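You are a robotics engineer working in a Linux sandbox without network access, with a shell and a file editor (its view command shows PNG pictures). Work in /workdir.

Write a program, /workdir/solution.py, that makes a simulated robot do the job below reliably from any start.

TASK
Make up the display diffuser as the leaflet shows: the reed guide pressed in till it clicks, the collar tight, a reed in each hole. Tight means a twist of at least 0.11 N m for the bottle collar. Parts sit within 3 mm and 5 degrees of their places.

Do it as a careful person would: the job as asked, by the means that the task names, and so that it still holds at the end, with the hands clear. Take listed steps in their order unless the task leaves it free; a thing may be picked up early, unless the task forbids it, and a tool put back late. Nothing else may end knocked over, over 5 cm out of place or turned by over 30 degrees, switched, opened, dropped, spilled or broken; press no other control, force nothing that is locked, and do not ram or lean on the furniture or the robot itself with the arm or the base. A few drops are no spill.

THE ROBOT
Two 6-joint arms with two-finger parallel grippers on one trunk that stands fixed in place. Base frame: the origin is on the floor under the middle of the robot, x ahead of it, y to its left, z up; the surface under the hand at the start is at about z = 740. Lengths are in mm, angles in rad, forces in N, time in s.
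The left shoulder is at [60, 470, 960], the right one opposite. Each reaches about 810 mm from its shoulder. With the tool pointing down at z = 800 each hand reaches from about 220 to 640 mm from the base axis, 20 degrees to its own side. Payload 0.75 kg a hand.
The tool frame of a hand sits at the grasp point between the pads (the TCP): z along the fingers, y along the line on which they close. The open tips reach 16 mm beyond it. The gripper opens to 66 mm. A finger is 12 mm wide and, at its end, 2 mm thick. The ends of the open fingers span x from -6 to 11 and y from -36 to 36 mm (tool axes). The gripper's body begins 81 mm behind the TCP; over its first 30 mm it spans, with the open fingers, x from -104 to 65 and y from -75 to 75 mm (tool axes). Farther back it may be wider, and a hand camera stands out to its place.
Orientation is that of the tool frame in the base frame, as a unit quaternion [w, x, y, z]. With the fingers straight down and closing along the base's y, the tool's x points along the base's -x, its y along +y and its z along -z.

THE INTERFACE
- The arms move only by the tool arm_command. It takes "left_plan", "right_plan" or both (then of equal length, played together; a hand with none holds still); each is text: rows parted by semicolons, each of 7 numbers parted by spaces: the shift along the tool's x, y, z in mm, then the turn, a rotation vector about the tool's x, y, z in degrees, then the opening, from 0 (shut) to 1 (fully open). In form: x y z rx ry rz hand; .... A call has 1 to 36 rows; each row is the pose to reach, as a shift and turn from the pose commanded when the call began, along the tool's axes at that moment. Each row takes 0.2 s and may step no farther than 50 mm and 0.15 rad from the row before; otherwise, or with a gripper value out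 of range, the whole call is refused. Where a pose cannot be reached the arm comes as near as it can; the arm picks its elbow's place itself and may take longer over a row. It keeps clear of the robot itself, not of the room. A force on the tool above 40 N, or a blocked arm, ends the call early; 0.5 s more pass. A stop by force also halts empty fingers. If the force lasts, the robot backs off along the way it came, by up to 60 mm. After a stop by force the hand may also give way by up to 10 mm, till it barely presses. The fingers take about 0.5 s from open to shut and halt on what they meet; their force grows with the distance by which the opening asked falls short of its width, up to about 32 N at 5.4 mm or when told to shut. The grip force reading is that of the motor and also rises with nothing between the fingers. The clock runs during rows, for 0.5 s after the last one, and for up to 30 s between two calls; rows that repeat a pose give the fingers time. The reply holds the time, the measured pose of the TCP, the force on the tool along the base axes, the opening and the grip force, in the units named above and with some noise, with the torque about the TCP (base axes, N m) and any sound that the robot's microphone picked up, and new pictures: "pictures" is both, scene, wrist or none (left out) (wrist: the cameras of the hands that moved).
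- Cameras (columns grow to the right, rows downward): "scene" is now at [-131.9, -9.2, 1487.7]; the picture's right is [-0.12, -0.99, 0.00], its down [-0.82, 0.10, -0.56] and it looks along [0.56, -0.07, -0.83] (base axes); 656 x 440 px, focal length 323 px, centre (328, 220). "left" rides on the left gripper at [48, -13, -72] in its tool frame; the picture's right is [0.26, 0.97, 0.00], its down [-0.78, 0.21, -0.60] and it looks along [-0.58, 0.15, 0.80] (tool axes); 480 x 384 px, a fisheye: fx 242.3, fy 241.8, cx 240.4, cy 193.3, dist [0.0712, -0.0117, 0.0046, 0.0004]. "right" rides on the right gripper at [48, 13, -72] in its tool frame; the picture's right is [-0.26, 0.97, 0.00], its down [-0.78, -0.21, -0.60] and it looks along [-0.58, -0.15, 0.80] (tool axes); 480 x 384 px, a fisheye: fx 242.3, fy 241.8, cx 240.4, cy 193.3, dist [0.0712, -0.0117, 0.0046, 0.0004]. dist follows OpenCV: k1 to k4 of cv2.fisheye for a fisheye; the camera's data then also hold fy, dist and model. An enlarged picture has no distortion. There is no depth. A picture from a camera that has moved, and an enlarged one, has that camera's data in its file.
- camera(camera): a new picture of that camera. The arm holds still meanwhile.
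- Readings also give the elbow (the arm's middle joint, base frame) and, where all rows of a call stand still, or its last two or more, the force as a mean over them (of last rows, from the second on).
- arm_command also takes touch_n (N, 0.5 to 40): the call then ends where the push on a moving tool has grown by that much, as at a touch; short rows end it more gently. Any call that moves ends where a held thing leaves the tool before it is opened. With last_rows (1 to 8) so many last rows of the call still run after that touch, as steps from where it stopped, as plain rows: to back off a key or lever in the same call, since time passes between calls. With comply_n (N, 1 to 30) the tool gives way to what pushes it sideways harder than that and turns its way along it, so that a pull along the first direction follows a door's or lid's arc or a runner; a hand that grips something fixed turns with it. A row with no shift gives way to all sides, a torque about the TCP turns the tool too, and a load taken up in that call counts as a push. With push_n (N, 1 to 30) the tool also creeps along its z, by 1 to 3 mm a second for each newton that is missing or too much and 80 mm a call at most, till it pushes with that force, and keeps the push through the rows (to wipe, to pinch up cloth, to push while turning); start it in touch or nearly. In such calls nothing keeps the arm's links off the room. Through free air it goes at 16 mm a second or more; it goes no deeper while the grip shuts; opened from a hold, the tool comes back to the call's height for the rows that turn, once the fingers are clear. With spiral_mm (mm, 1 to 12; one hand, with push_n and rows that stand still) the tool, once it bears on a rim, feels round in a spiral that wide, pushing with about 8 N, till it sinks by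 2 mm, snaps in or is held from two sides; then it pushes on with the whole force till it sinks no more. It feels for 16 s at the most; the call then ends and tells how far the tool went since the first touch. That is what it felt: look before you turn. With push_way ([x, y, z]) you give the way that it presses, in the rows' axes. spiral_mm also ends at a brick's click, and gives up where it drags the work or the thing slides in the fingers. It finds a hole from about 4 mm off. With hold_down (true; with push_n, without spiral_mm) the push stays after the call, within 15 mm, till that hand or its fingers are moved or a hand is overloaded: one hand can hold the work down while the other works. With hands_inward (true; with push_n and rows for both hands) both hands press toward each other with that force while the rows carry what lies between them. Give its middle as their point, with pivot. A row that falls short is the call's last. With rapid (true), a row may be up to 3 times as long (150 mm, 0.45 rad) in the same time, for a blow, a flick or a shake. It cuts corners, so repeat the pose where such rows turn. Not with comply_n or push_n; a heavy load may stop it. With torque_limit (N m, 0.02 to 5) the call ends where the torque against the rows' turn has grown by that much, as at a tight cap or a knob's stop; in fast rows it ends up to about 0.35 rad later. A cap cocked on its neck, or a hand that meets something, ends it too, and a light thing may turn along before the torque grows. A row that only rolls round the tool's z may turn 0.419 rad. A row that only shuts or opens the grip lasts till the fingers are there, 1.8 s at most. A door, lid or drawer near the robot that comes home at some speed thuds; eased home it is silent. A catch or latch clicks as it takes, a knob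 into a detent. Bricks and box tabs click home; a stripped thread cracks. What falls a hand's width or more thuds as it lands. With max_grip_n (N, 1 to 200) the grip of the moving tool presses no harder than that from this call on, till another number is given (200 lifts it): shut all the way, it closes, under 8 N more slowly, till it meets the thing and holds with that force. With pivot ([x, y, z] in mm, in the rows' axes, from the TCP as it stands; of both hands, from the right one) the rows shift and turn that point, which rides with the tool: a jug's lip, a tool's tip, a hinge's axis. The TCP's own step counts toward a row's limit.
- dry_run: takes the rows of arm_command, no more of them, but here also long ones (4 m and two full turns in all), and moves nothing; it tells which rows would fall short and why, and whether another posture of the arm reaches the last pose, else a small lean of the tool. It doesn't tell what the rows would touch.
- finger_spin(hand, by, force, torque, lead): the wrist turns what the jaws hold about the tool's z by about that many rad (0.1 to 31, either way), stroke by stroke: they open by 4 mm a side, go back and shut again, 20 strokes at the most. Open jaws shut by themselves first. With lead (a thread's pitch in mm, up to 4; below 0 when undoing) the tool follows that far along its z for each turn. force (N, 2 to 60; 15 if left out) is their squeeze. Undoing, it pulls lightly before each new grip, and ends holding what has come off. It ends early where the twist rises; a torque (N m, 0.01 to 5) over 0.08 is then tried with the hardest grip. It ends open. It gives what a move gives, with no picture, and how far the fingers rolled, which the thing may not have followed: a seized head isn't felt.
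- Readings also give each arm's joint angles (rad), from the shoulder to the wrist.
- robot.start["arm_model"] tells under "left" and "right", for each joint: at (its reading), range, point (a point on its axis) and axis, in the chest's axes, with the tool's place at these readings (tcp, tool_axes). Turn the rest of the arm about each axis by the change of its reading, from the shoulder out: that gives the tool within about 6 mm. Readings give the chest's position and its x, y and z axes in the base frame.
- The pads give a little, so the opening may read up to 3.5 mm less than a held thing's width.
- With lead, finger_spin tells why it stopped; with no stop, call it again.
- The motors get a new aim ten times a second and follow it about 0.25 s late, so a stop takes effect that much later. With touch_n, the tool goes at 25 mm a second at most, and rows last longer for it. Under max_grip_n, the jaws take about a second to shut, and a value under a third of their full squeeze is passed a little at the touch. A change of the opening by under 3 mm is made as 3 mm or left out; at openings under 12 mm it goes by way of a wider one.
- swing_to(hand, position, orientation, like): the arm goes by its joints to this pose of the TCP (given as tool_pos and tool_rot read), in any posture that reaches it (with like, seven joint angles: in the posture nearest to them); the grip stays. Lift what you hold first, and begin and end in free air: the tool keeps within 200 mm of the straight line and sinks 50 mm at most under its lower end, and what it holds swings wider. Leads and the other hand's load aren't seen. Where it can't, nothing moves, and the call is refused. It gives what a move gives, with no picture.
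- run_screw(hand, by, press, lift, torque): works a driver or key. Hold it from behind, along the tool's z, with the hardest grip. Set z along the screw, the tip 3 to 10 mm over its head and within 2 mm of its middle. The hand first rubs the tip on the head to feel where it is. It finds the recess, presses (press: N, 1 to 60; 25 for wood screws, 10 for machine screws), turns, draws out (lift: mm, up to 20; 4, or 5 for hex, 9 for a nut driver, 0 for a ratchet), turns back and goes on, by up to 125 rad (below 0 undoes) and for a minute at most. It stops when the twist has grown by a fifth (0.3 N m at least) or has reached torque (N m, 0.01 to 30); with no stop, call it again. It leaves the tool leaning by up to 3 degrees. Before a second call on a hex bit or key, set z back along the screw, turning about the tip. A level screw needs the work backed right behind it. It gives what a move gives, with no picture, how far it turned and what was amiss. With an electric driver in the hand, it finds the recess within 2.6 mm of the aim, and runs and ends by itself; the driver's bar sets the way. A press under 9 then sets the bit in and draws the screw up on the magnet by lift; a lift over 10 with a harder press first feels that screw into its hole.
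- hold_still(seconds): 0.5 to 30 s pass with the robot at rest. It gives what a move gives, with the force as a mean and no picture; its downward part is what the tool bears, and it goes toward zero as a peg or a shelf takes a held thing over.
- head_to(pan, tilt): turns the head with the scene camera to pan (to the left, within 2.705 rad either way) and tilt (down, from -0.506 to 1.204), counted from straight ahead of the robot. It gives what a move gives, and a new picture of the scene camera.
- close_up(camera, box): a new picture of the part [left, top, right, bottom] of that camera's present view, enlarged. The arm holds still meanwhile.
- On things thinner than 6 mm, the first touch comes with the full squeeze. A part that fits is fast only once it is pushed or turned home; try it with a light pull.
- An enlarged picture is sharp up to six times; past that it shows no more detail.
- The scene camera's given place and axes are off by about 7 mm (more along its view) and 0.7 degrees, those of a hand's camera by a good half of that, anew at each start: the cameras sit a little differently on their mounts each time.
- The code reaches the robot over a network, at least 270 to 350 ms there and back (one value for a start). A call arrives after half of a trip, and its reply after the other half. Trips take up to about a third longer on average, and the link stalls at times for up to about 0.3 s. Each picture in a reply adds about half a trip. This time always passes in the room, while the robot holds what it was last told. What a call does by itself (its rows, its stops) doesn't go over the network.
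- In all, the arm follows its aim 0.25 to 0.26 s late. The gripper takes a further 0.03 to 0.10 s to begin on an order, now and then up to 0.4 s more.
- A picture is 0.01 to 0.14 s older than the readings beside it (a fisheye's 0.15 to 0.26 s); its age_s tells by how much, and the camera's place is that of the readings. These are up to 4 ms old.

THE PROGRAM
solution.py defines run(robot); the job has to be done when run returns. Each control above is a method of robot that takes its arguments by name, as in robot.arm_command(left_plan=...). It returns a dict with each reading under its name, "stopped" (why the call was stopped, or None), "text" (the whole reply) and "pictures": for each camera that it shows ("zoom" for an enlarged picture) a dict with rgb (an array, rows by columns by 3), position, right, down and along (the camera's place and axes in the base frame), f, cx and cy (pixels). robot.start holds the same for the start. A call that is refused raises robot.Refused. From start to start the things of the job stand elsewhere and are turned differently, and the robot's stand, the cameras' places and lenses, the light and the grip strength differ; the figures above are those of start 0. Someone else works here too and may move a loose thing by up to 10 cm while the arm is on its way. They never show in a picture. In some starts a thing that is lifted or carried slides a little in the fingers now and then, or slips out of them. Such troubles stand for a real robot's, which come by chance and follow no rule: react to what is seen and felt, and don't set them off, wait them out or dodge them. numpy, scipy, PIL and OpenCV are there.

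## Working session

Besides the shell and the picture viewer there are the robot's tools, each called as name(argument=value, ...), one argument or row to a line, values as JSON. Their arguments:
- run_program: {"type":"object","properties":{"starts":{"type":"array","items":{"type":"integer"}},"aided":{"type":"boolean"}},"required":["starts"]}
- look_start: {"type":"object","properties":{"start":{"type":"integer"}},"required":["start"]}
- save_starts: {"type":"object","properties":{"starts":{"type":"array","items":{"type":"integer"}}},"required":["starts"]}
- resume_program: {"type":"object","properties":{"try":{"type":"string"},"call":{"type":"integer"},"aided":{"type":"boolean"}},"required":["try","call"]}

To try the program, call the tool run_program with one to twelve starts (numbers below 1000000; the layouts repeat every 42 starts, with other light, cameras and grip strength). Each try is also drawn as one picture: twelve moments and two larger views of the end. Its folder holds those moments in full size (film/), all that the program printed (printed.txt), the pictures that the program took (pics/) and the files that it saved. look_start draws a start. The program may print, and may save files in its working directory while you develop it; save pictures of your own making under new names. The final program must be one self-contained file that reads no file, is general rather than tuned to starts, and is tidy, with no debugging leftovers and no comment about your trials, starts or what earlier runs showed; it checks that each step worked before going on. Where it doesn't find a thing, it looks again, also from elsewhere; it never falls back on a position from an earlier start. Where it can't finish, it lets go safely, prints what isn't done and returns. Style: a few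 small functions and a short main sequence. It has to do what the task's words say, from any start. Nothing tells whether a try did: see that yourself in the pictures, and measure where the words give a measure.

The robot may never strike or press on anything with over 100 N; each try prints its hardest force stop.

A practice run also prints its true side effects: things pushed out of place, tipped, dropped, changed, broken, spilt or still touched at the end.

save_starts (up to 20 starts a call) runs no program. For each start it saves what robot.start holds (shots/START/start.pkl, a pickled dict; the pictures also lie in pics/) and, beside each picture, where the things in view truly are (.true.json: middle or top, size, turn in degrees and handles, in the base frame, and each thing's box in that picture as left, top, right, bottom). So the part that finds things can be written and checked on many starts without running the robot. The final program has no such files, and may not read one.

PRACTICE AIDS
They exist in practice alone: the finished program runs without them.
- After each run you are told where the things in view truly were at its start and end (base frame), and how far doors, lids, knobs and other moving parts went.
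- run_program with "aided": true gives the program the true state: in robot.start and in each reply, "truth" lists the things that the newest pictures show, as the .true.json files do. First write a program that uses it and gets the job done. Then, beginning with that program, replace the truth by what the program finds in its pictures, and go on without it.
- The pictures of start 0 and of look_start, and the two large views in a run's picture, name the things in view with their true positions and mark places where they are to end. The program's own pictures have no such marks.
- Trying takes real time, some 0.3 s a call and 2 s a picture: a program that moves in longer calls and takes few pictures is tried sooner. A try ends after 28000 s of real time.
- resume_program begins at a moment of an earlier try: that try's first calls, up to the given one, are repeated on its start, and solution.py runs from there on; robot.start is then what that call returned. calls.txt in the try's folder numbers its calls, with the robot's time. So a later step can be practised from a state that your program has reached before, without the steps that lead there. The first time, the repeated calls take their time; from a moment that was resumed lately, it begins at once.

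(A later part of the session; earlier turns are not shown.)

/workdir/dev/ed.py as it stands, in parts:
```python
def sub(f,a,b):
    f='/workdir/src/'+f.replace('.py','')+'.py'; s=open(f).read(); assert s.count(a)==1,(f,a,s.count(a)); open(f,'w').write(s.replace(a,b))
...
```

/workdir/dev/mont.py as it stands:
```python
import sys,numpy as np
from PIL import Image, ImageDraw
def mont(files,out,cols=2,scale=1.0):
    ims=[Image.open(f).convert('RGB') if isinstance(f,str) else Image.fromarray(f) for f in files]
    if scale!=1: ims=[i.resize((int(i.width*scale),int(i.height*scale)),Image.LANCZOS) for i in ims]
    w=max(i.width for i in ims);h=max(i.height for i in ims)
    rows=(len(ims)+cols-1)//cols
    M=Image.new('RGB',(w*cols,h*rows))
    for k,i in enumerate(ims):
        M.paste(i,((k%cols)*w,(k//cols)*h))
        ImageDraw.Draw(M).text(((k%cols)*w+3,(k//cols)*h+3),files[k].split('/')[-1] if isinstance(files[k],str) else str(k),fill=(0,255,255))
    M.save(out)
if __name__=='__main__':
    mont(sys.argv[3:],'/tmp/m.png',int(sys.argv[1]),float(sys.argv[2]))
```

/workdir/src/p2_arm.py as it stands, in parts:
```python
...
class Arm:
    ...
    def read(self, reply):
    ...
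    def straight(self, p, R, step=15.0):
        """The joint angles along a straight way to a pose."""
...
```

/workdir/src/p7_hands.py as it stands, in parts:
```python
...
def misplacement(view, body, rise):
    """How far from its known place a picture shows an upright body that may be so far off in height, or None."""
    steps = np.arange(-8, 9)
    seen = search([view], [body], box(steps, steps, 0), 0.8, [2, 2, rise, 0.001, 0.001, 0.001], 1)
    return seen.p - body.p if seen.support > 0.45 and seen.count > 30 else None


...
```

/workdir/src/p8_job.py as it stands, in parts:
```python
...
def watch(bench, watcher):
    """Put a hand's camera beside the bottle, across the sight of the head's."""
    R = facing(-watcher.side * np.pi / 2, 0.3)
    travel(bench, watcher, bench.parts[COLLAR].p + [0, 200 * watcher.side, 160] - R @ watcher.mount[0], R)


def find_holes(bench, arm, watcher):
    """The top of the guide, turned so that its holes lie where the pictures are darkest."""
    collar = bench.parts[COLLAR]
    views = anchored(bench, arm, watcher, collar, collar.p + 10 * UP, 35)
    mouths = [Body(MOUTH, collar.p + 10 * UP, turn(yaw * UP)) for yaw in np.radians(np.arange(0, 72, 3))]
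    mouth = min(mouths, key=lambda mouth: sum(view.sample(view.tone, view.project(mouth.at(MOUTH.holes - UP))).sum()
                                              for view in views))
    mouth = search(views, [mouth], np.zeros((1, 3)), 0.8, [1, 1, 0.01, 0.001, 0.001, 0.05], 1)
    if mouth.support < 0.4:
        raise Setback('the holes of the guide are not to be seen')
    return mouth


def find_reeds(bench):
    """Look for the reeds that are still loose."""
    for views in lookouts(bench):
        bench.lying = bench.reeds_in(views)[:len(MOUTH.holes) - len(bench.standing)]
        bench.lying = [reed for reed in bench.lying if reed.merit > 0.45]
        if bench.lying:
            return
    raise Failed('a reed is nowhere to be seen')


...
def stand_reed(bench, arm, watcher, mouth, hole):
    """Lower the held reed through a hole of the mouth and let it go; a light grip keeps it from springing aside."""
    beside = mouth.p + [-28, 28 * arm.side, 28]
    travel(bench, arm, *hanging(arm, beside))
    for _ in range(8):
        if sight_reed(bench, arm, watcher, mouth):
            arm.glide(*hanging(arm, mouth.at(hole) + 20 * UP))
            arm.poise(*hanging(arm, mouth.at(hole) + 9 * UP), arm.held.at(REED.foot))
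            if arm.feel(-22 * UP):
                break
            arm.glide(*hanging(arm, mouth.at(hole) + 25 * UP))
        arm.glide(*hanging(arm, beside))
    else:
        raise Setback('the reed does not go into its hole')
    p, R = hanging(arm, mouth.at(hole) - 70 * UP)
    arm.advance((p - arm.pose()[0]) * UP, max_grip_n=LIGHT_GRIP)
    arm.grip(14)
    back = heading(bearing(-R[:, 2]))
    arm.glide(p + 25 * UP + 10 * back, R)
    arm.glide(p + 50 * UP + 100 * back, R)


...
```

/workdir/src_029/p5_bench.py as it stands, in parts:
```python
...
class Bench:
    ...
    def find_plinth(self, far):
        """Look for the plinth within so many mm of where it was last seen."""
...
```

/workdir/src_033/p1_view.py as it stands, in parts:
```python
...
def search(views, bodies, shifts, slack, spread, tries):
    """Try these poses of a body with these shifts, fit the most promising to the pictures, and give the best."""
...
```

```bash
cd /workdir; awk '$2>=825 && $2<=935' runs/038_start99/trace.txt | cut -c1-200
```

```text
 463  835.3  reeds_in([]) -> [reed@[352.4 -89.5 762.5] tilt 90.0 m1.0 s0.00 n0, reed@[374.3 -89.5 762.5] tilt 90.0 m1.0 s0.00 n0, reed@[329.6 -86.6 762.5] tilt 90.0 m1.0 s0.00 n0, reed@[307.8 -85.6 76
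 463  835.3 watch(left)
 463  835.3  travel(left, [344.1 265.4 945. ], z[ 0.   -0.3  -0.96])
 466  848.5 find_holes(right, left)
 466  848.5  anchored(right, left, collar@[335.2 126.8 840.5] tilt 0.0, [331.2 131.8 850.5], 35)
 469  850.2   fit misplacement 1 collar@[335.5 127.  840.5] tilt 0.0 m6.0 s0.76 n192 d [ 0.2  0.2 -0. ] TRUE [335.0, 126.0, 840.0] tilt 0 yaw 92.0 0.2s
 469  850.2   fit misplacement 1 plinth@[335.5 127.6 755.9] tilt 0.0 m0.4 s0.67 n9 d [-0.4  0.1 -0.1] TRUE [336.0, 125.0, 761.0] tilt 0 yaw -90.0 0.2s
 469  850.2   fit misplacement 1 collar@[335.1 127.9 840.5] tilt 0.0 m5.5 s0.41 n161 d [-0.4  0.9 -0. ] TRUE [335.0, 126.0, 840.0] tilt 0 yaw 92.0 0.2s
 469  850.2  xx anchored Setback the collar is not where it was
 469  850.2 xx find_holes Setback the collar is not where it was
 469  850.2 PRINT Setback: the collar is not where it was
 469  850.2 recover()
 470  852.7  grip(left, 66.00) -> 
 471  854.3  travel(left, [ 310.  470. 1050.], z[ 0.  0. -1.])
 475  861.9 fit fitted 1 plinth@[336.  126.8 756. ] tilt 0.0 m3.3 s0.85 n105 d [ 0.1 -0.7 -0. ] TRUE [336.0, 125.0, 761.0] tilt 0 yaw -90.0 0.2s
 475  861.9 find_reeds()
 478  861.9  reeds_in([]) -> [reed@[352.4 -89.5 762.5] tilt 90.0 m1.0 s0.00 n0, reed@[285.9 -90.5 762.5] tilt 90.0 m1.0 s0.00 n0, reed@[307.8 -85.6 762.5] tilt 90.0 m1.0 s0.00 n0, reed@[374.3 -89.5 76
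 478  861.9 watch(left)
 478  861.9  travel(left, [344.4 264.9 945. ], z[ 0.   -0.3  -0.96])
 481  875.8 find_holes(right, left)
 481  875.8  anchored(right, left, collar@[335.5 126.3 840.5] tilt 0.0, [331.5 131.3 850.5], 35)
 484  877.5   fit misplacement 1 collar@[335.4 127.  840.5] tilt 0.0 m6.0 s0.76 n192 d [-0.1  0.7 -0. ] TRUE [335.0, 126.0, 840.0] tilt 0 yaw 92.0 0.2s
 484  877.5   fit misplacement 1 plinth@[335.5 127.1 755.5] tilt 0.1 m0.4 s1.00 n10 d [-0.4 -0.4 -0.5] TRUE [336.0, 125.0, 761.0] tilt 0 yaw -90.0 0.1s
 484  877.5   fit misplacement 1 collar@[334.7 128.1 840.5] tilt 0.0 m5.4 s0.43 n162 d [-0.7  1.1 -0. ] TRUE [335.0, 126.0, 840.0] tilt 0 yaw 92.0 0.1s
 484  877.5  xx anchored Setback the collar is not where it was
 484  877.5 xx find_holes Setback the collar is not where it was
 484  877.5 PRINT Setback: the collar is not where it was
 484  877.5 recover()
 484  877.5  grip(left, 66.00) -> 
 485  879.9  travel(left, [ 310.  470. 1050.], z[ 0.  0. -1.])
 489  887.6 fit fitted 1 plinth@[336.  126.7 756. ] tilt 0.1 m3.5 s0.88 n106 d [ 0.1 -0.7 -0. ] TRUE [336.0, 125.0, 761.0] tilt 0 yaw -90.0 0.2s
 489  887.6 find_reeds()
 492  887.6  reeds_in([]) -> [reed@[352.4 -89.5 762.5] tilt 90.0 m1.0 s0.00 n0, reed@[329.6 -86.6 762.5] tilt 90.0 m1.0 s0.00 n0, reed@[307.8 -85.6 762.5] tilt 90.0 m0.9 s0.00 n0, reed@[285.9 -90.5 76
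 492  887.6 watch(left)
 492  887.6  travel(left, [344.3 264.8 945. ], z[ 0.   -0.3  -0.96])
 495  902.2 find_holes(right, left)
 495  902.2  anchored(right, left, collar@[335.5 126.2 840.5] tilt 0.0, [331.5 131.2 850.5], 35)
 498  904.0   fit misplacement 1 collar@[335.4 127.  840.5] tilt 0.0 m6.0 s0.76 n192 d [-0.1  0.7 -0. ] TRUE [335.0, 126.0, 840.0] tilt 0 yaw 92.0 0.2s
 498  904.0   fit misplacement 1 plinth@[335.8 127.5 755.9] tilt 0.1 m0.4 s1.00 n9 d [-0.1  0.  -0.1] TRUE [336.0, 125.0, 761.0] tilt 0 yaw -90.0 0.2s
 498  904.0   fit misplacement 1 collar@[335.  128.  840.5] tilt 0.0 m5.6 s0.43 n162 d [-0.5  1.  -0. ] TRUE [335.0, 126.0, 840.0] tilt 0 yaw 92.0 0.2s
 498  904.0  xx anchored Setback the collar is not where it was
 498  904.0 xx find_holes Setback the collar is not where it was
 498  904.0 PRINT Setback: the collar is not where it was
 498  904.0 recover()
 498  904.0  grip(left, 66.00) -> 
 499  906.6  travel(left, [ 310.  470. 1050.], z[ 0.  0. -1.])
 503  914.2 fit fitted 1 plinth@[335.9 126.7 756. ] tilt 0.1 m3.5 s0.92 n106 d [ 0.  -0.8 -0. ] TRUE [336.0, 125.0, 761.0] tilt 0 yaw -90.0 0.1s
 503  914.2 find_reeds()
 506  914.2  reeds_in([]) -> [reed@[307.8 -85.6 762.5] tilt 90.0 m1.0 s0.00 n0, reed@[374.3 -89.5 762.5] tilt 90.0 m1.0 s0.00 n0, reed@[329.6 -86.6 762.5] tilt 90.0 m1.0 s0.00 n0, reed@[352.4 -89.5 76
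 506  914.2 watch(left)
 506  914.2  travel(left, [344.3 264.8 945. ], z[ 0.   -0.3  -0.96])
 509  927.9 find_holes(right, left)
 509  927.9  anchored(right, left, collar@[335.5 126.2 840.5] tilt 0.0, [331.5 131.2 850.5], 35)
 512  929.7   fit misplacement 1 collar@[335.5 127.  840.5] tilt 0.0 m6.0 s0.75 n192 d [-0.   0.8 -0. ] TRUE [335.0, 126.0, 840.0] tilt 0 yaw 92.0 0.2s
 512  929.7   fit misplacement 1 plinth@[335.7 126.7 755.7] tilt 0.1 m0.5 s1.00 n11 d [-0.2 -0.8 -0.3] TRUE [336.0, 125.0, 761.0] tilt 0 yaw -90.0 0.1s
 512  929.7   fit misplacement 1 collar@[335.  127.3 840.5] tilt 0.0 m5.7 s0.58 n161 d [-0.5  0.3 -0. ] TRUE [335.0, 126.0, 840.0] tilt 0 yaw 92.0 0.2s
 512  929.7  = anchored []
 512  929.7  fit find_holes 2 holes@[335.4 127.  850.5] tilt 0.0 m11.0 s0.52 n595 d [-0. -0. -0.]  0.3s
 512  929.7 = find_holes holes@[335.4 127.  850.5] tilt 0.0 m11.0 s0.52 n595
 512  929.7 empty_holes(right)
 513  929.7  fit misplacement 1 holes@[335.4 127.  850.5] tilt 0.0 m6.4 s0.64 n313 d [-0. -0. -0.]  0.2s
 513  929.7 = empty_holes [[2.6 8.1 0. ], [8.5 0.  0. ], [-6.9  5.   0. ], [ 2.6 -8.1  0. ], [-6.9 -5.   0. ]]
 513  929.7 take_reed(right, left)
 513  929.7  take(pick(right cost 0.8 lean 90 grip 92.0), reed@[374.3 -89.5 762.5] tilt 90.0, left)
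 514  933.1   grip(right, 18.00) -> 
 514  933.1   travel(right, [ 370.3 -177.5  813.5], z[ 0. -0. -1.])
```

```bash
cd /workdir; ls runs/038_start99/f0469* runs/038_start99/f0512*; python3 dev/mont.py 3 0.85 $(ls runs/038_start99/f0469* | tail -1) $(ls runs/038_start99/f0512* | tail -2); python3 dev/t72.py 038 | (head -1; tail -12); cat src/p1_view.py
```

```text
runs/038_start99/f0469_120.jpg
runs/038_start99/f0469_121.jpg
runs/038_start99/f0469_122.jpg
runs/038_start99/f0512_132.jpg
runs/038_start99/f0512_133.jpg
runs/038_start99/f0512_134.jpg
runs/038_start99/f0512_135.jpg
n tilt0 tilt1 tilt2 drop lean | drift f,y | rot f,y | moved f,y | creep f,y | w gf

# ---------------------------------------------------------------- pictures

class View:
    """A picture with the place p and the axes R of its camera."""

    def __init__(self, picture):
        self.p = np.array(picture['position'], float)
        axes = np.column_stack([picture['right'], picture['down'], picture['along']])
        self.R = Rotation.from_matrix(axes).as_matrix()
        self.f = np.array([picture['f'], picture.get('fy', picture['f'])])
        self.c = np.array([picture['cx'], picture['cy']]) - 0.5
        self.fisheye = np.r_[1, picture['dist']][::-1] if picture.get('model') == 'fisheye' else None
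        self.rgb = picture['rgb']
        self.size = np.array(self.rgb.shape[1::-1])
        self.tone = cv2.GaussianBlur(np.sqrt(self.rgb.astype(np.float32) + 4), (0, 0), 0.7)
        self.hidden = np.zeros(self.rgb.shape[:2], np.uint8)

    def without_robot(self):
        """Leave out what is as dark as the robot."""
        bright = cv2.blur(self.rgb.max(2), (3, 3))
        self.hidden = cv2.dilate(np.uint8(bright < 0.24 * np.percentile(bright, 90)), np.ones((5, 5)))
        return self

    def without(self, solids):
        """The view with the outlines of these convex solids left out."""
        view = copy.copy(self)
        view.hidden = self.hidden.copy()
        for points in solids:
            points = points[(points - self.p) @ self.R[:, 2] > 8]
            if len(points):
                outline = cv2.convexHull(np.int32(np.clip(self.project(points), -9999, 9999)))
                cv2.fillConvexPoly(view.hidden, outline, 1)
                cv2.polylines(view.hidden, [outline], True, 1, 7)
        return view

    def in_warmth(self):
        """The view with edges only where warm colours meet cold ones."""
        view = copy.copy(self)
        view.tone = np.dstack([5 * self.warmth()] * 3)
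        return view

    def warmth(self):
        red, _, blue = cv2.split(cv2.GaussianBlur(self.rgb.astype(np.float32), (0, 0), 1))
        return (red - blue) / (red + blue + 40)

    def placed(self, p, R):
        view = copy.copy(self)
        view.p, view.R = p, R
        return view

    def project(self, points):
        c = (points - self.p) @ self.R
        if self.fisheye is None:
            return c[..., :2] / np.maximum(c[..., 2:], 1e-3) * self.f + self.c
        off = np.arctan2(length(c[..., :2]), c[..., 2])
        return unit(c[..., :2]) * (off * np.polyval(self.fisheye, off ** 2))[..., None] * self.f + self.c

    def ray(self, pixels):
        m = (np.asarray(pixels, float) - self.c) / self.f
        off = np.arctan(length(m))
        for _ in range(0 if self.fisheye is None else 8):
            off = length(m) / np.polyval(self.fisheye, off ** 2)
        return np.concatenate([unit(m) * np.sin(off)[..., None], np.cos(off)[..., None]], -1) @ self.R.T

    def on_level(self, pixels, z):
        rays = self.ray(pixels)
        return self.p + rays * ((z - self.p[2]) / rays[..., 2:])

    def sample(self, image, pixels):
        flat = np.clip(pixels.reshape(-1, 2), -9, 9999).astype(np.float32)
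        grid = np.resize(flat, (len(flat) // 512 + 1, 512, 2))
        values = cv2.remap(image, grid, None, cv2.INTER_LINEAR, borderMode=cv2.BORDER_REPLICATE)
        return values.reshape(-1, *image.shape[2:])[:len(flat)].reshape(*pixels.shape[:-1], *image.shape[2:])

    def shows(self, pixels):
        inside = np.all((pixels > 2) & (pixels < self.size - 3), -1)
        return inside & (self.sample(self.hidden, pixels) == 0)

    def normals(self, points, tangents):
        pixels = self.project(points)
        along = unit(self.project(points + 0.1 * tangents) - pixels)
        return pixels, along[..., ::-1] * [-1, 1]

    def nearest_edges(self, pixels, normals, reach):
        """How far along its normal the picture's edge lies from each pixel, and that edge's strength."""
        steps = np.arange(-reach - 1, reach + 1.01, 0.5)
        across = pixels[:, None] + steps[:, None] * normals[:, None]
        aside = normals[:, None, ::-1] * [1, -1]
        profile = sum(self.sample(self.tone, across + k * aside) for k in (-1, 0, 1)) / 3
        slope = length(profile[:, 2:] - profile[:, :-2])
        before, here, after = slope[:, :-2], slope[:, 1:-1], slope[:, 2:]
        merit = np.minimum(here, 1 + 0.1 * here) * np.exp(-0.5 * (steps[2:-2] / reach) ** 2)
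        merit *= (here >= before) & (here >= after)
        best = np.arange(len(pixels)), merit.argmax(1)
        bend = np.minimum(before[best] - 2 * here[best] + after[best], -1e-6)
        shift = steps[2:-2][best[1]] + 0.25 * (before[best] - after[best]) / bend
        return shift, here[best] * (merit[best] > 0)


def close_up(robot, camera, view, around, radius):
    """An enlarged picture of a ball round a point, from the camera whose whole picture is placed like view."""
    half = np.clip(view.f[0] * radius / length(around - view.p), 30, view.size[1] / 2 - 1) * np.array([1, 1])
    middle = np.clip(view.project(around), half, view.size - half)
    box = np.rint(np.r_[middle - half, middle + half]).astype(int).tolist()
    return View(robot.close_up(camera=camera, box=box)['pictures']['zoom'])


Fit = namedtuple('Fit', 'p R support allround count weight')
ANY_AXES = [frame(np.cos(tilt) * UP + np.sin(tilt) * heading(way)) for tilt in np.radians(np.arange(0, 181, 15))
            for way in np.linspace(0, 2 * np.pi, max(1, round(24 * np.sin(tilt))), endpoint=False)]


def fit_edges(views, edges, p, R, spread, reaches, faint=0.25):
    """Move a body from the pose (p, R) until its edges lie on those of the pictures.

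    edges(eye) gives their points and tangents in the body's own frame; spread is how far off each
    part of the pose may be, and reaches how many pixels away the edges are looked for, round by round.
    The fit's support is the share of the edges that were met, and allround that share in the worst direction.
    """
    spread, moved = np.array(spread, float), np.zeros(6)
    for reach in reaches:
        pieces = []
        for view in views:
            points, tangents = edges((view.p - p) @ R)
            points = points @ R.T
            pixels, normals = view.normals(p + points, tangents @ R.T)
            shift, strength = view.nearest_edges(pixels, normals, reach)
            push = np.sum((view.project(p + points + 0.01 * np.eye(3)[:, None]) - pixels) * normals, -1).T / 0.01
            columns = -shift, np.hstack([push, np.cross(points, push)]) * spread, strength > faint, normals
            pieces.append([column[view.shows(pixels)] for column in columns])
        (gap, slope, found, normals), step = joined(pieces), np.zeros(6)
        for width in reach / np.array([2.0, 3, 3, 4, 5, 5]):
            trust = 4 * found / (1 + ((gap + slope @ step) / width) ** 2) ** 2
            weight = slope.T @ (trust[:, None] * slope) + np.eye(6)
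            step = -np.linalg.solve(weight, slope.T @ (trust * gap) + moved)
        moved += step
        p, R = p + (step * spread)[:3], turn((step * spread)[3:]) @ R
    met = normals[found & (np.abs(gap + slope @ step) < 0.4 * reaches[-1])]
    allround = np.linalg.eigvals(np.linalg.solve(normals.T @ normals + np.eye(2), met.T @ met)).real.min()
    return Fit(p, R, len(met) / max(len(gap), 1), allround, len(gap), weight / np.outer(spread, spread))


class Match:
    """Tells how well the edges of a picture bear out a body near a point, with so many mm of slack."""

    def __init__(self, view, point, slack):
        self.view = view
        scale = view.f[0] / length(point - view.p)
        blur = max(0.12 * scale, 0.5)
        tone = cv2.GaussianBlur(view.tone, (0, 0), blur)
        dx, dy = (cv2.Sobel(tone, -1, *order) * np.hypot(blur, 1) / 8 for order in ((1, 0), (0, 1)))
        xx, xy, yy = ((a * b).sum(2) for a, b in ((dx, dx), (dx, dy), (dy, dy)))
        self.maps = []
        for c, s in heading(np.arange(12) * np.pi / 12)[:, :2].tolist():
            across = np.abs(c * c * xx + 2 * c * s * xy + s * s * yy)
            strength = np.maximum(np.sqrt(across) - 2 * np.sqrt(np.abs(xx + yy - across)), 0)
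            merit = strength / (strength + 0.15)
            spread = cv2.dilate(merit, cv2.getStructuringElement(cv2.MORPH_ELLIPSE, (2 * int(slack * scale) + 1,) * 2))
            near = cv2.blur(spread, (int(8 * scale) | 1,) * 2)
            self.maps.append(np.pad((spread - 0.5 * near - 0.2) * (view.hidden == 0), 1))
        self.maps = np.array(self.maps)

    def merits(self, body, shifts):
        """The merit of the body at each of these shifts."""
        points, tangents = body.shape.edges((self.view.p - body.p) @ body.R)
        pixels, normals = self.view.normals(body.at(points), tangents @ body.R.T)
        push = self.view.project(body.at(points) + np.eye(3)[:, None]) - pixels
        x, y = (np.clip(pixels[:, k] + shifts @ push[..., k] + 1.5, 0, self.view.size[k] + 1).astype(int) for k in (0, 1))
        return self.maps[np.rint(bearing(normals) * 12 / np.pi).astype(int) % 12, y, x].sum(1) / np.sqrt(len(points))


def search(views, bodies, shifts, slack, spread, tries):
    """Try these poses of a body with these shifts, fit the most promising to the pictures, and give the best."""
    rough, fine = ([Match(view, bodies[0].p, mm) for view in views] for mm in (slack, 0.3))
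    merits = np.array([sum(match.merits(body, shifts) for match in rough) for body in bodies])
    reach = max(3, 1.3 * slack * max(view.f[0] / length(bodies[0].p - view.p) for view in views))
    promise, axes, found = merits.max(1), np.array([body.axis for body in bodies]), []
    for _ in range(min(tries, len(bodies))):
        k = promise.argmax()
        promise -= 0.6 * (angle(axes, axes[k]) < 0.5)
        promise[k], body = -np.inf, bodies[k]
        fit = fit_edges(views, body.shape.edges, body.p + shifts[merits[k].argmax()], body.R, spread, np.geomspace(reach, 2, 5))
        body = Body(body.shape, fit.p, fit.R)
        body.merit = sum(match.merits(body, np.zeros((1, 3)))[0] for match in fine)
        body.support, body.allround, body.count = fit.support, fit.allround, fit.count
        found.append(body)
    return max(found, key=worth)


def worth(body):
    return body.merit + 3 * body.support


def search_near(views, body, far, tilt):
    """Find a body again, within so many mm and rad of where it is thought to be."""
    steps, leans = np.arange(-far, far + 0.1), (0, -1, 1) if tilt else 0
    bodies = [Body(body.shape, body.p, turn(tilt * body.R @ lean) @ body.R) for lean in box(leans, leans, 0)]
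    shifts = box(steps, steps, steps if len(views) > 1 else 0.6 * steps[::far]) @ frame(unit(body.p - views[-1].p)).T
    return search(views, bodies, shifts, 0.8, [2, 2, 2] + [0.001 + 0.6 * tilt] * 3, 5)


def search_again(views, body, sunk=6):
    """Find a body close to where it is thought to be, unless it is plainly seen to have tipped, or sunk by up to so much."""
    steps = np.arange(-6, 6.1, 1.5)
    tipped = [Body(body.shape, body.p, body.R @ R) for R in ANY_AXES if R[2, 2] > 0.7]
    other = search(views, tipped, box(steps, steps, np.arange(-sunk, 6.1, 1.5)), 1.2, [2, 2, 2, 0.1, 0.1, 0.1], 10)
    near, far = (search_near(views, guess, 4, 0.05) for guess in (body, other))
    alike = angle(far.axis, body.axis) < 0.15 and length(far.p - body.p) < 6
    return far if worth(far) > worth(near) + (0.3 if alike else 1.6) else near
```

View /tmp/m.png

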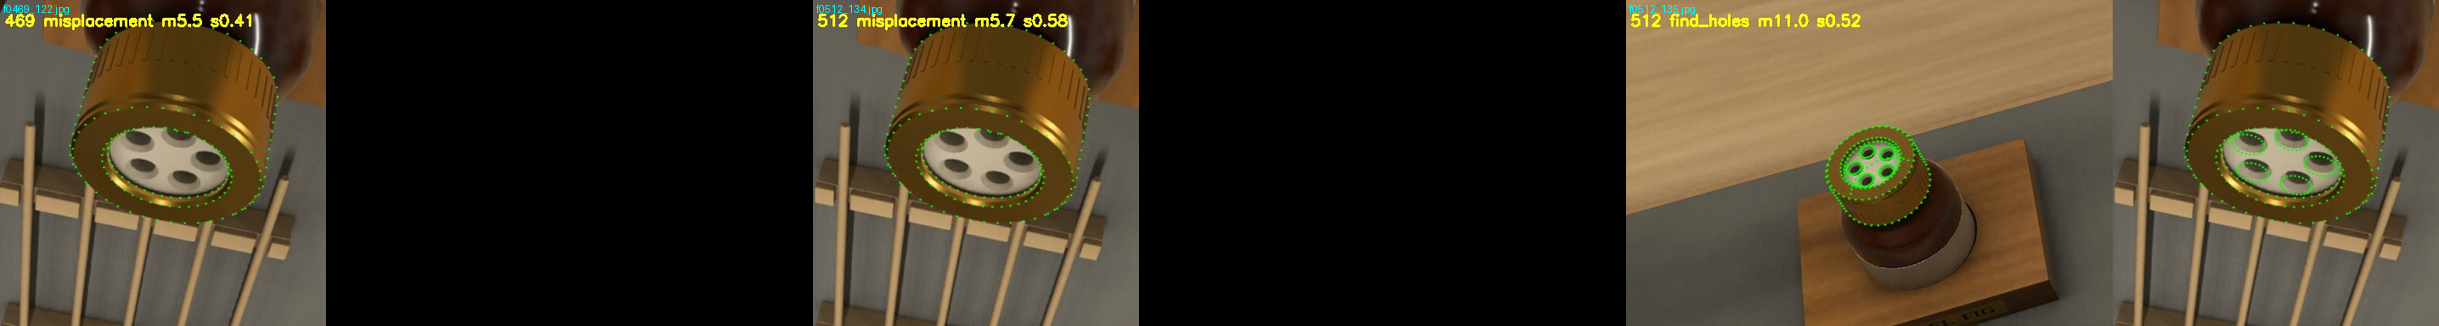

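```bash
cd /workdir; python3 dev/t72.py 038 > /tmp/o.txt; head -1 /tmp/o.txt; tail -10 /tmp/o.txt; cat runs/03[038]_*/trace.txt | grep 'fit find_holes' | sed 's/.* m\([0-9.]*\) s\([0-9.]*\).*/\2/' | sort | head -12 | tr '\n' ' '; echo; for r in runs/03[038]_*; do grep -H 'fit misplacement' $r/trace.txt; done | python3 -c "
import sys,re
rows=[]
for l in sys.stdin:
    m=re.search(r'runs/(\S+)/trace.txt: *(\d+).*misplacement 1 (.*?)@.* m(-?[0-9.]+) s([0-9.]+) n(\d+) d (\[.*?\])',l)
    rows.append((m[3],float(m[5]),float(m[4]),int(m[6]),m[1],m[2],m[7]))
print(len(rows))
for r in sorted(rows):
    if r[1]<0.52 and r[3]>30: print(*r)
" | head -70
```

```text
n tilt0 tilt1 tilt2 drop lean | drift f,y | rot f,y | moved f,y | creep f,y | w gf
038_start99   2.0   0.0   2.0   2.0  18.0  90.3  -0.1  -0.2  -0.1   0.0   2.3   2.2  -0.1   0.3   3.2   4.0
038_start99   3.0   0.0   1.0   2.0  16.0  90.1  -0.3   0.2   0.5  -0.2   2.8   1.2  -0.0   0.1   3.2   4.2
038_start99   4.0   0.0   2.0   2.0  20.0  90.3   0.2  -0.1   0.3   0.1   0.1   2.2  -0.2   0.1   3.2   4.0
038_start91   2.0   1.0   3.0   3.0  22.0  90.7   0.6   0.8   0.1  -0.3   1.4  -0.3  -0.1   0.1   3.1   4.8
038_start92   3.0   0.0   3.0   3.0  20.0  89.4   0.2  -0.1   0.0  -0.5   0.0   0.0  -0.3   0.3   3.2   3.3
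038_start93   4.0   1.0   3.0   3.0  23.0  90.3   0.6   0.7  -0.0  -0.4  -0.7  -3.5   0.1   1.5   3.2   2.8
038_start93   3.0   0.0   4.0   4.0  23.0  89.8   0.2   0.5   0.1  -0.1   0.7   0.7  -0.1   0.0   3.2   2.6
038_start96   3.0   1.0   4.0   4.0  22.0  92.2   0.1   3.1  -0.1  -0.8   1.4  -0.1  -0.1  -1.3   3.1   3.6
038_start99   5.0   0.0   4.0   4.0  15.0  90.5  -0.2   0.2   0.3  -0.1   0.1   2.2  -0.2  -0.1   3.2   4.0
038_start93   5.0   1.0   5.0   5.0  22.0  90.0  -0.2  -0.7   0.1  -0.1  -0.7   0.7  -0.0  -0.1   3.2   2.5
0.49 0.49 0.50 0.51 0.51 0.51 0.51 0.52 0.52 0.53 0.53 0.53 
2959
bottle 0.41 1.6 92 033_start46 1082 [-1.8  1.5 -0. ]
bottle 0.43 1.3 91 033_start46 1054 [-1.5  1.2  0. ]
bottle 0.43 1.5 90 033_start46 1170 [-2.4  1.7 -0. ]
bottle 0.45 1.2 80 038_start89 575 [0.1 0.1 0. ]
bottle 0.45 1.2 120 033_start60 309 [-1.5 -0.4 -0. ]
bottle 0.45 1.7 101 038_start97 730 [-0.3 -1.3  0. ]
bottle 0.47 1.5 83 030_start11 386 [-0.3  0.1  0. ]
bottle 0.47 1.5 91 033_start46 1114 [-2.   1.6 -0. ]
bottle 0.47 1.5 101 038_start97 701 [-0.3  0.2  0. ]
bottle 0.48 1.3 91 033_start46 1142 [-1.8  0.9 -0. ]
bottle 0.48 1.5 88 033_start46 1029 [-2.1  1.9 -0. ]
bottle 0.49 1.2 102 038_start89 552 [-1.1  0.2  0. ]
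bottle 0.49 1.7 99 030_start6 404 [ 0.1  0.8 -0. ]
bottle 0.5 1.7 94 033_start46 1003 [-1.6  0.4 -0. ]
bottle 0.5 1.7 101 033_start61 455 [-0.5 -0.7  0. ]
bottle 0.5 1.9 102 038_start98 516 [-2.  2. -0.]
bottle 0.51 1.2 90 033_start46 1197 [-1.7  1.2 -0. ]
bottle 0.51 1.6 99 038_start99 457 [-0.9  0.8  0. ]
bottle 0.51 1.6 101 038_start89 487 [-1.1 -1.3  0. ]
bottle 0.51 2.7 164 033_start46 275 [-0.5  0.2 -0. ]
collar 0.41 5.5 161 038_start99 469 [-0.4  0.9 -0. ]
collar 0.43 5.4 162 038_start99 484 [-0.7  1.1 -0. ]
collar 0.43 5.6 162 038_start99 498 [-0.5  1.  -0. ]
collar 0.5 5.1 163 033_start57 484 [-0.1  2.4 -0. ]
collar 0.51 5.6 165 030_start14 648 [-0.8 -0.3 -0. ]
holes 0.48 1.6 128 033_start46 1459 [-3.1  3.9 -0. ]
holes 0.48 2.4 198 033_start60 634 [-0.1  0.6 -0. ]
holes 0.49 1.1 70 033_start60 811 [ 0.2  0.2 -0. ]
holes 0.51 2.5 281 033_start46 1257 [-2.5  3.5 -0. ]
plinth 0.37 1.3 99 038_start86 595 [ 2.2 -0.9  0.2]
plinth 0.4 0.8 47 038_start86 693 [ 2.5 -1.9 -0.3]
plinth 0.4 1.0 48 038_start88 797 [ 2.1 -1.8  0.1]
plinth 0.42 1.3 100 033_start46 1219 [-0.3 -2.9  0.8]
plinth 0.43 0.7 47 038_start86 886 [ 2.6 -1.4  0.3]
plinth 0.43 0.8 47 038_start86 774 [ 2.4 -2.7 -0.5]
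plinth 0.45 0.7 47 038_start86 898 [ 2.6 -2.1  0.2]
plinth 0.45 0.8 47 038_start86 829 [ 2.5 -2.  -0.1]
plinth 0.45 1.1 99 038_start88 654 [ 3.  -1.   0.2]
plinth 0.45 2.0 80 038_start91 497 [-3.  -0.6 -0.8]
plinth 0.46 0.9 50 038_start86 633 [ 3.2 -2.6  0. ]
plinth 0.46 1.0 46 033_start46 1257 [ 2.7 -1.8  0.5]
plinth 0.46 1.5 91 038_start88 628 [ 0.6 -0.3  0.7]
plinth 0.48 0.7 44 038_start86 748 [ 2.7  8.7 -0.1]
plinth 0.48 1.0 48 038_start88 850 [ 1.6 -2.1 -0.1]
plinth 0.5 1.0 48 038_start88 903 [ 1.8 -1.3  0.5]
plinth 0.5 1.0 52 033_start46 1459 [ 3.3 -3.9 -0.1]
```

```bash
cd /workdir; cat > dev/t74.py <<'EOF'
exec(open('/workdir/dev/t66.py').read().split("T=np.array")[0])
T=np.array([r[1:] for r in rows])
for t in range(0,7):
    S=T[T[:,3]==t]
    if len(S): print('tilt',t,'n',len(S),'drop %.1f'%S[:,1].mean(),'tilt0 %.1f'%S[:,2].mean(),'r0 %.1f+-%.1f'%(S[:,4].mean(),S[:,4].std()),'r1 %.1f+-%.1f'%(S[:,5].mean(),S[:,5].std()), np.sort(S[:,5]).round(1) if t>2 else '')
for lo,hi in ((0,7.5),(7.5,8.2),(8.2,8.8),(8.8,9.5),(9.5,12)):
    S=T[(T[:,4]>=lo)&(T[:,4]<hi)]; print('r0',lo,hi,np.bincount(S[:,3].astype(int)))
for lo,hi in ((0,17),(17,19),(19,21),(21,23),(23,40)):
    S=T[(T[:,1]>=lo)&(T[:,1]<hi)]; print('drop',lo,hi,np.bincount(S[:,3].astype(int)))
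EOF
python3 dev/t74.py 033 036 037 038; echo; python3 dev/t74.py 02? 030
```

```text
tilt 0 n 7 drop 18.1 tilt0 0.1 r0 9.0+-0.4 r1 9.0+-0.5 
tilt 1 n 65 drop 19.6 tilt0 0.2 r0 8.3+-0.7 r1 8.1+-1.2 
tilt 2 n 35 drop 18.8 tilt0 0.3 r0 8.2+-0.8 r1 8.1+-1.5 
tilt 3 n 10 drop 19.3 tilt0 0.3 r0 8.9+-0.8 r1 9.7+-0.3 [ 9.2  9.2  9.5  9.5  9.5  9.8 10.  10.  10.  10. ]
tilt 4 n 7 drop 19.6 tilt0 0.3 r0 9.5+-0.4 r1 10.0+-0.4 [ 9.4  9.9 10.  10.  10.  10.  10.8]
tilt 5 n 1 drop 22.0 tilt0 1.0 r0 9.0+-0.0 r1 10.0+-0.0 [10.]
r0 0 7.5 [0 7 8 1]
r0 7.5 8.2 [ 1 20 12  1]
r0 8.2 8.8 [ 0 21  5  1]
r0 8.8 9.5 [ 6 15  9  5  4  1]
r0 9.5 12 [0 2 1 2 3]
drop 0 17 [1 3 2 0 1]
drop 17 19 [ 3 17 13  4  1]
drop 19 21 [ 3 23 15  4  3]
drop 21 23 [ 0 15  5  1  1  1]
drop 23 40 [0 7 0 1 1]

tilt 0 n 14 drop 18.1 tilt0 0.0 r0 8.0+-0.9 r1 8.1+-0.8 
tilt 1 n 72 drop 17.9 tilt0 0.1 r0 8.1+-0.8 r1 8.1+-1.4 
tilt 2 n 56 drop 18.3 tilt0 0.2 r0 8.6+-0.8 r1 8.3+-1.4 
tilt 3 n 11 drop 19.0 tilt0 0.1 r0 9.1+-0.6 r1 9.9+-0.5 [ 9.1  9.2  9.5  9.8  9.8  9.8 10.  10.  10.2 10.4 10.8]
tilt 4 n 9 drop 18.2 tilt0 0.2 r0 8.9+-0.5 r1 9.8+-0.4 [ 8.9  9.4  9.5  9.8  9.8 10.  10.2 10.2 10.4]
tilt 5 n 1 drop 21.0 tilt0 0.0 r0 8.2+-0.0 r1 9.5+-0.0 [9.5]
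tilt 6 n 1 drop 18.0 tilt0 0.0 r0 9.4+-0.0 r1 10.6+-0.0 [10.6]
r0 0 7.5 [ 4 14  6]
r0 7.5 8.2 [ 2 26 14  1  1]
r0 8.2 8.8 [ 5 20 15  2  1  1]
r0 8.8 9.5 [ 3 10 15  6  7  0  1]
r0 9.5 12 [0 2 6 2]
drop 0 17 [ 3 13  5  0  2]
drop 17 19 [ 4 25 18  4  3  0  1]
drop 19 21 [ 7 31 33  6  3]
drop 21 23 [0 3 0 1 1 1]
drop 23 40 []
```

```bash
cd /workdir/dev; python3 - <<'EOF'
from ed import *
sub('p8_job','''    """Lower the held reed through a hole of the mouth and let it go; a light grip keeps it from springing aside."""
    beside = mouth.p + [-28, 28 * arm.side, 28]
''','''    """Lower the held reed through a hole and let it go; on the hole's inner side and from a light grip, so that it falls straight."""
    hole, beside = 0.89 * hole, mouth.p + [-28, 28 * arm.side, 28]
''')
sub('p7_hands','''    return seen.p - body.p if seen.support > 0.45 and seen.count > 30 else None''','''    return seen.p - body.p if seen.support > (0.3 if seen.merit > 4 else 0.45) and seen.count > 30 else None''')
sub('p8_job','''    if mouth.support < 0.4:''','''    if mouth.support < 0.35:''')
sub('p8_job','''        find_reeds(bench)
        watch(bench, watcher)
''','''        find_reeds(bench)
        find_plinth(bench)
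        watch(bench, watcher)
''')
EOF
cd ..; cat src/p5_bench.py; cat src/p3_board.py | sed -n 1,30p; grep -E 'STEP|guesses|= inspect|xx' runs/038_start97/trace.txt | awk '$2<700' | cut -c1-220
```

```text
# ---------------------------------------------------------------- the bench

PLATFORM_TOP = 836.0


def find_platform(view):
    """The robot's own platform, which reaches over the table's edge."""
    x, y = np.meshgrid(np.arange(130, 230, 0.5), np.arange(-300, 300, 10.0))
    pixels = view.project(np.stack([x, y, 0 * x + PLATFORM_TOP], -1))
    profile = np.median(view.sample(view.tone, pixels), 0)
    slope = length(profile[8:] - profile[:-8])
    rise = np.argmax(slope > min(0.5 * slope.max(), 1.0))
    return Body(Block((-600, 0), (-900, 900), (-200, 0)), [x[0, 4 + rise + slope[rise:rise + 12].argmax()], 0, PLATFORM_TOP])


def find_leaflet(view, board):
    """Try the card's outline at all places behind the board, and fit the one that is palest inside."""
    points, tangents = LEAFLET.edges(None)
    pale = cv2.blur(np.log(view.rgb[..., 2] + np.float32(20)), (3, 3))
    places = board.centre + box(np.arange(100, 400, 10), np.arange(-250, 251, 10), TABLE)
    tried = []
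    for yaw in np.arange(-0.7, 0.71, 0.04):
        R = turn(yaw * UP) @ LEAFLET.lean
        inner, outer = (view.project(places[:, None] + (points + k * np.cross([1, 0, 0], tangents)) @ R.T) for k in (8, -8))
        step = np.clip(view.sample(pale, inner) - view.sample(pale, outer), -0.3, 0.3)
        merits = np.sum(step * view.shows(inner) * view.shows(outer) * np.repeat([1, 2, 1, 1], 30), 1)
        tried.append((merits.max(), yaw, places[merits.argmax()]))
    _, yaw, place = max(tried)
    fit = fit_edges([view], LEAFLET.edges, place, turn(yaw * UP) @ LEAFLET.lean, [6, 6, 0.1, 0.001, 0.001, 0.03], (4, 3, 2))
    return Body(LEAFLET, fit.p, fit.R)


class Bench:
    """The table with all that is known to be on it."""

    def __init__(self, scene, arms):
        self.scene, self.board, self.arms = scene, scene.board, arms
        self.platform, self.leaflet = find_platform(scene.view), find_leaflet(scene.view, self.board)
        self.table = Body(Block((-2000, 2000), (-2000, 2000), (0, TABLE)), [0, 0, 0])
        self.felt = Body(Block((-95, 95), (-310, 310), (0, FELT)), self.board.centre, self.board.R)
        self.rails = [Body(Block((-54, 54), (-5, 5), (0, 12)), self.board.at(0, y, FELT), self.board.R) for y in (-135, -245)]
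        self.plinth = Body(PLINTH, self.board.seat, self.board.R)
        self.rims = [self.felt.at(box((-97, 97), (y - 6, y + 6), (TABLE, FELT))) for y in (-308, 308)]
        self.parts, self.sure, self.mouth = {}, False, None
        self.lying, self.standing, self.missed = [], [], []

    def tiles(self):
        """Enlarged pictures of the table round the board."""
        return [self.scene.picture(self.board.at(40, y, TABLE), 230) for y in (0, -300, 300)]

    def shift_plinth(self, shift):
        """Take note that the plinth has moved, with all that stands on it."""
        for body in filter(None, [*self.parts.values(), *self.standing, self.mouth]):
            if length((body.p - self.plinth.p)[:2]) < RECESS_RADIUS:
                body.p = body.p + shift
        self.plinth.p = self.plinth.p + shift

    def things(self, but=()):
        every = [self.table, self.felt, self.platform, self.leaflet, self.plinth, *self.rails, *self.parts.values(),
                 *self.lying, *self.standing]
        return [body for body in every if body not in but]

    def room(self, points, but=()):
        """How far each point is from the nearest thing."""
        return np.min([body.distance(points) for body in self.things(but)], 0)

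    def floor(self, points):
        """The height of what bears a thing at each of these points."""
        heights = np.full(np.shape(points)[:-1], TABLE)
        for body in (self.felt, *self.rails, self.plinth):
            top = body.hull()[:, 2].max()
            heights = np.where(body.distance(points * (1 - UP) + (top - 1) * UP) < 0, top, heights)
        return np.where(length((points - self.plinth.p)[..., :2]) < RECESS_RADIUS, RECESS_FLOOR, heights)

    def fallen(self, part):
        """About where a part lies that has dropped from here."""
        below = [other.hull()[:, 2].max() - 7 for other in self.parts.values() if length((other.p - part.p)[:2]) < 10]
        return Body(part.shape, np.r_[part.p[:2], max([self.floor(part.p), *below]) + part.shape.height / 2])

    def map_of(self, views, z, known):
        """The table as these pictures show it, in cells of a millimetre: places, colours, and where nothing known lies."""
        known = [*known, *self.rims, self.leaflet.at(1.03 * LEAFLET.face - 8 * UP)]
        x, y = np.meshgrid(np.arange(self.platform.p[0] - 15, self.board.centre[0] + 300),
                           np.arange(-520, 520) + self.board.centre[1], indexing='ij')
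        places = np.stack([x, y, 0 * x + z], -1)
        tone, seen = np.zeros(places.shape, np.float32), np.zeros(x.shape, bool)
        for view in views:
            pixels = view.project(places)
            shown = view.without(known).shows(pixels) & (self.platform.distance(view.on_level(pixels, PLATFORM_TOP - 1)) > 2)
            tone[shown & ~seen] = view.sample(view.tone, pixels[shown & ~seen])
            seen |= shown
        return places, tone, cv2.erode(np.uint8(seen), np.ones((3, 3))) > 0

    def spots(self, views):
        """Places where edges run every way and nothing known lies, the plainest first."""
        known = [self.plinth, *self.rails, *self.parts.values(), *self.lying]
        places, tone, seen = self.map_of(views, FELT + 11, [body.hull() for body in known])
        dx, dy = (cv2.Sobel(tone, -1, *order) / 8 for order in ((1, 0), (0, 1)))
        weight = seen / (np.sqrt((dx * dx + dy * dy).sum(2)) + 0.5) ** 1.5
        xx, xy, yy = (cv2.GaussianBlur(np.float32((a * b).sum(2) * weight), (0, 0), 9)
                      for a, b in ((dx, dx), (dx, dy), (dy, dy)))
        strength = (xx + yy) / 2 - np.hypot((xx - yy) / 2, xy)
        peaks = (strength == cv2.dilate(strength, np.ones((31, 31)))) & (strength > 0.04)
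        return places[peaks][np.argsort(-strength[peaks])]

    def resting(self, view, shape, point, far):
        """The best fit of a part that lies any way up within so many mm of where this point is seen."""
        pixel, slack = view.project(point), shape.radius / 13
        floor = max(self.floor(point), point[2] - shape.size)
        steps = np.arange(-far, far + 0.1, 1.3 * slack)
        bodies = [Body(shape, view.on_level(pixel, floor - (shape.corners @ R[2]).min()), R) for R in ANY_AXES]
        return search([view], bodies, box(steps, steps, 0), slack, [3, 3, 3, 0.1, 0.1, 0.1], 12)

    def guesses(self, views, shape, count):
        """Where these pictures may show a part, the likeliest first."""
        fits, found = [], []
        for spot in self.spots(views)[:count]:
            view = min(views, key=lambda view: length(view.project(spot) - view.size / 2))
            fits.append(self.resting(view.without([body.hull() for body in self.parts.values()]), shape, spot,
                                     shape.height / 2 + 8))
        for body in sorted(fits, key=lambda body: -body.merit):
            clear = min(thing.distance(body.p) for thing in (self.leaflet, self.platform, *self.parts.values())) > 5
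            if body.merit > 1 and clear and all(length(body.p - other.p) > 20 for other in found):
                found.append(body)
        return found

    def laid(self, view, ends):
        """The reed that is seen between two points, laid on what bears it."""
        pixels, along = view.project(ends), np.linspace(-1, 1, 81)[:, None]
        rises = np.arange(-30, 30.1, 0.5)
        for _ in range(3):
            floor = self.floor(ends.mean(0) + along * (ends[1] - ends[0]) / 2)[:, None]
            heights = np.max(floor - along * rises, 0) + REED.radius
            ends = view.on_level(pixels, heights.min() + rises[heights.argmin()] * np.array([[-1], [1]]))
        return Body(REED, ends.mean(0), frame(unit(ends[1] - ends[0])))

    def reeds_in(self, views):
        """The reeds that these pictures show lying about, the plainest first."""
        rims = [self.felt.at(box((x - 4, x + 4), (-310, 310), (TABLE, FELT))) for x in (-94, 94)]
        places, tone, seen = self.map_of(views, FELT + 8, rims + [body.hull() for body in self.standing])
        span, middle, ridges, found = int(length(seen.shape)), np.array(seen.shape) / 2, [], []
        for way in np.radians(np.arange(0, 180, 1.5)):
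            axes = turn(way * UP)[:2, :2]
            to_map = np.column_stack([axes, middle - axes @ [span / 2, span / 2]])
            bright, shown = (cv2.warpAffine(image, to_map[::-1], (span, span), flags=cv2.INTER_LINEAR + cv2.WARP_INVERSE_MAP)
                             for image in (tone[..., 0], np.float32(seen)))
            bright = cv2.blur(bright, (7, 1))
            ridge = np.clip(bright - np.maximum(np.roll(bright, 3, 0), np.roll(bright, -3, 0)), -0.1, 0.6) * shown / 0.6
            merit = (3.5 * cv2.blur(ridge, (201, 1)) * 201 - 2.5 * cv2.blur(ridge, (261, 1)) * 261) / 201
            for row, column in np.argwhere((merit > 0.2) & (merit == cv2.dilate(merit, np.ones((9, 101))))):
                ridges.append((merit[row, column], way, *(to_map @ [column, row, 1])))
        for merit, way, x, y in sorted(ridges, reverse=True)[:200]:
            reed = self.laid(views[0], places[0, 0] + [x, y, 0] + np.outer([-100, 100], heading(way)))
            points = reed.at(line(REED.foot, -REED.foot, 50)[0])
            reed.merit = merit - sum(share * np.mean(other.distance(points) < 6)
                                     for share, others in ((1, found), (0.3, self.missed)) for other in others)
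            if reed.merit > 0.2:
                found.append(reed)
        return sorted(found, key=lambda reed: -reed.merit)

# ---------------------------------------------------------------- the board

TABLE, FELT, PLINTH_TOP = 740.0, 749.0, 773.0
FELT_HALF, PLINTH_HALF, PLINTH_AT = np.array([90.2, 305.5]), np.array([45.0, 60.0]), np.array([10.0, 20.0])
RECESS_RADIUS, RECESS_FLOOR = 28.9, 756.0


class Board:
    """The parts board with the plinth on it: the yardstick for every camera and arm."""

    def __init__(self, centre, yaw):
        self.centre, self.R = np.r_[centre, 0], turn(yaw * UP)
        self.seat = self.at(*PLINTH_AT, RECESS_FLOOR)

    def at(self, x, y, z):
        return self.centre + self.R @ [x, y, z]

    def corners(self, middle, half, z):
        return [self.at(*(middle + half * signs), z) for signs in ((-1, -1), (1, -1), (1, 1), (-1, 1))]

    def outline(self, eye):
        """The edges between felt and wood, each with the wood on its left."""
        felt, top = self.corners(0, FELT_HALF, FELT), self.corners(PLINTH_AT, PLINTH_HALF, PLINTH_TOP)
        pieces = [line(felt[i], felt[i - 1], (80, 24)[i % 2]) for i in range(4)]
        for a, b in zip(np.roll(top, 1, 0), top):
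            drop = (PLINTH_TOP - FELT) * UP * (np.cross(b - a, UP) @ (eye - a) > 0)
            pieces.append(line(a - drop, b - drop, 24))
        return joined(pieces)

  99  240.6 STEP survey
 105  249.1  guesses([], bottle, 10) -> [bottle@[486.5 101.6 785.6] tilt 0.2 m4.8 s0.77 n216]
 111  273.2  = inspect bottle@[480.1 100.5 791.9] tilt 0.5 m4.8 s0.76 n204
 118  287.8  guesses([], reed guide, 10) -> [reed guide@[538.6 -10.6 754.7] tilt 172.5 m1.8 s0.53 n181, reed guide@[403.7 144.8 755.5] tilt 5.7 m1.7 s0.55 n86]
 123  302.9  guesses([], reed guide, 5) -> [reed guide@[198.6 -40.4 758.4] tilt 90.5 m2.9 s0.57 n164]
 137  340.4  guesses([], reed guide, 5) -> []
 142  349.7  guesses([], reed guide, 5) -> [reed guide@[ 184.  -221.3  760.3] tilt 90.7 m1.9 s0.54 n164]
 152  378.3  guesses([], reed guide, 5) -> [reed guide@[ 183.9 -351.7  758.7] tilt 90.8 m2.3 s0.48 n166]
 165  415.5  guesses([], reed guide, 5) -> [reed guide@[204.7  64.1 758.9] tilt 90.2 m3.2 s0.55 n157]
 180  457.1  guesses([], reed guide, 5) -> [reed guide@[399.1 154.2 761.4] tilt 46.0 m1.7 s0.59 n64]
 185  469.9  guesses([], reed guide, 5) -> [reed guide@[ 225.3 -229.7  760.2] tilt 84.0 m1.1 s0.46 n166]
 193  490.2  guesses([], reed guide, 5) -> [reed guide@[225.1 141.9 755.6] tilt 81.6 m2.7 s0.61 n166, reed guide@[407.1 133.6 756.5] tilt 20.5 m2.3 s0.61 n67, reed guide@[233.5 224.4 759.7] tilt 98.0 m1.6 s0.54 n111]
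 205  520.1  guesses([], reed guide, 5) -> []
 213  540.8  guesses([], reed guide, 5) -> [reed guide@[539.4  -9.  749.9] tilt 1.1 m2.3 s0.75 n85]
 223  570.3  = inspect reed guide@[539.7 -10.7 748.8] tilt 0.0 m3.5 s0.71 n86
 230  587.3  guesses([], collar, 10) -> [collar@[397.6 141.6 761.1] tilt 0.9 m5.3 s0.85 n188]
 236  603.3  = inspect collar@[396.7 142.3 762.1] tilt 0.7 m5.3 s0.76 n192
 236  603.3 STEP seat_bottle
 277  683.8   = inspect bottle@[290.4  -1.9 782.7] tilt 0.6 m4.8 s0.75 n205
```

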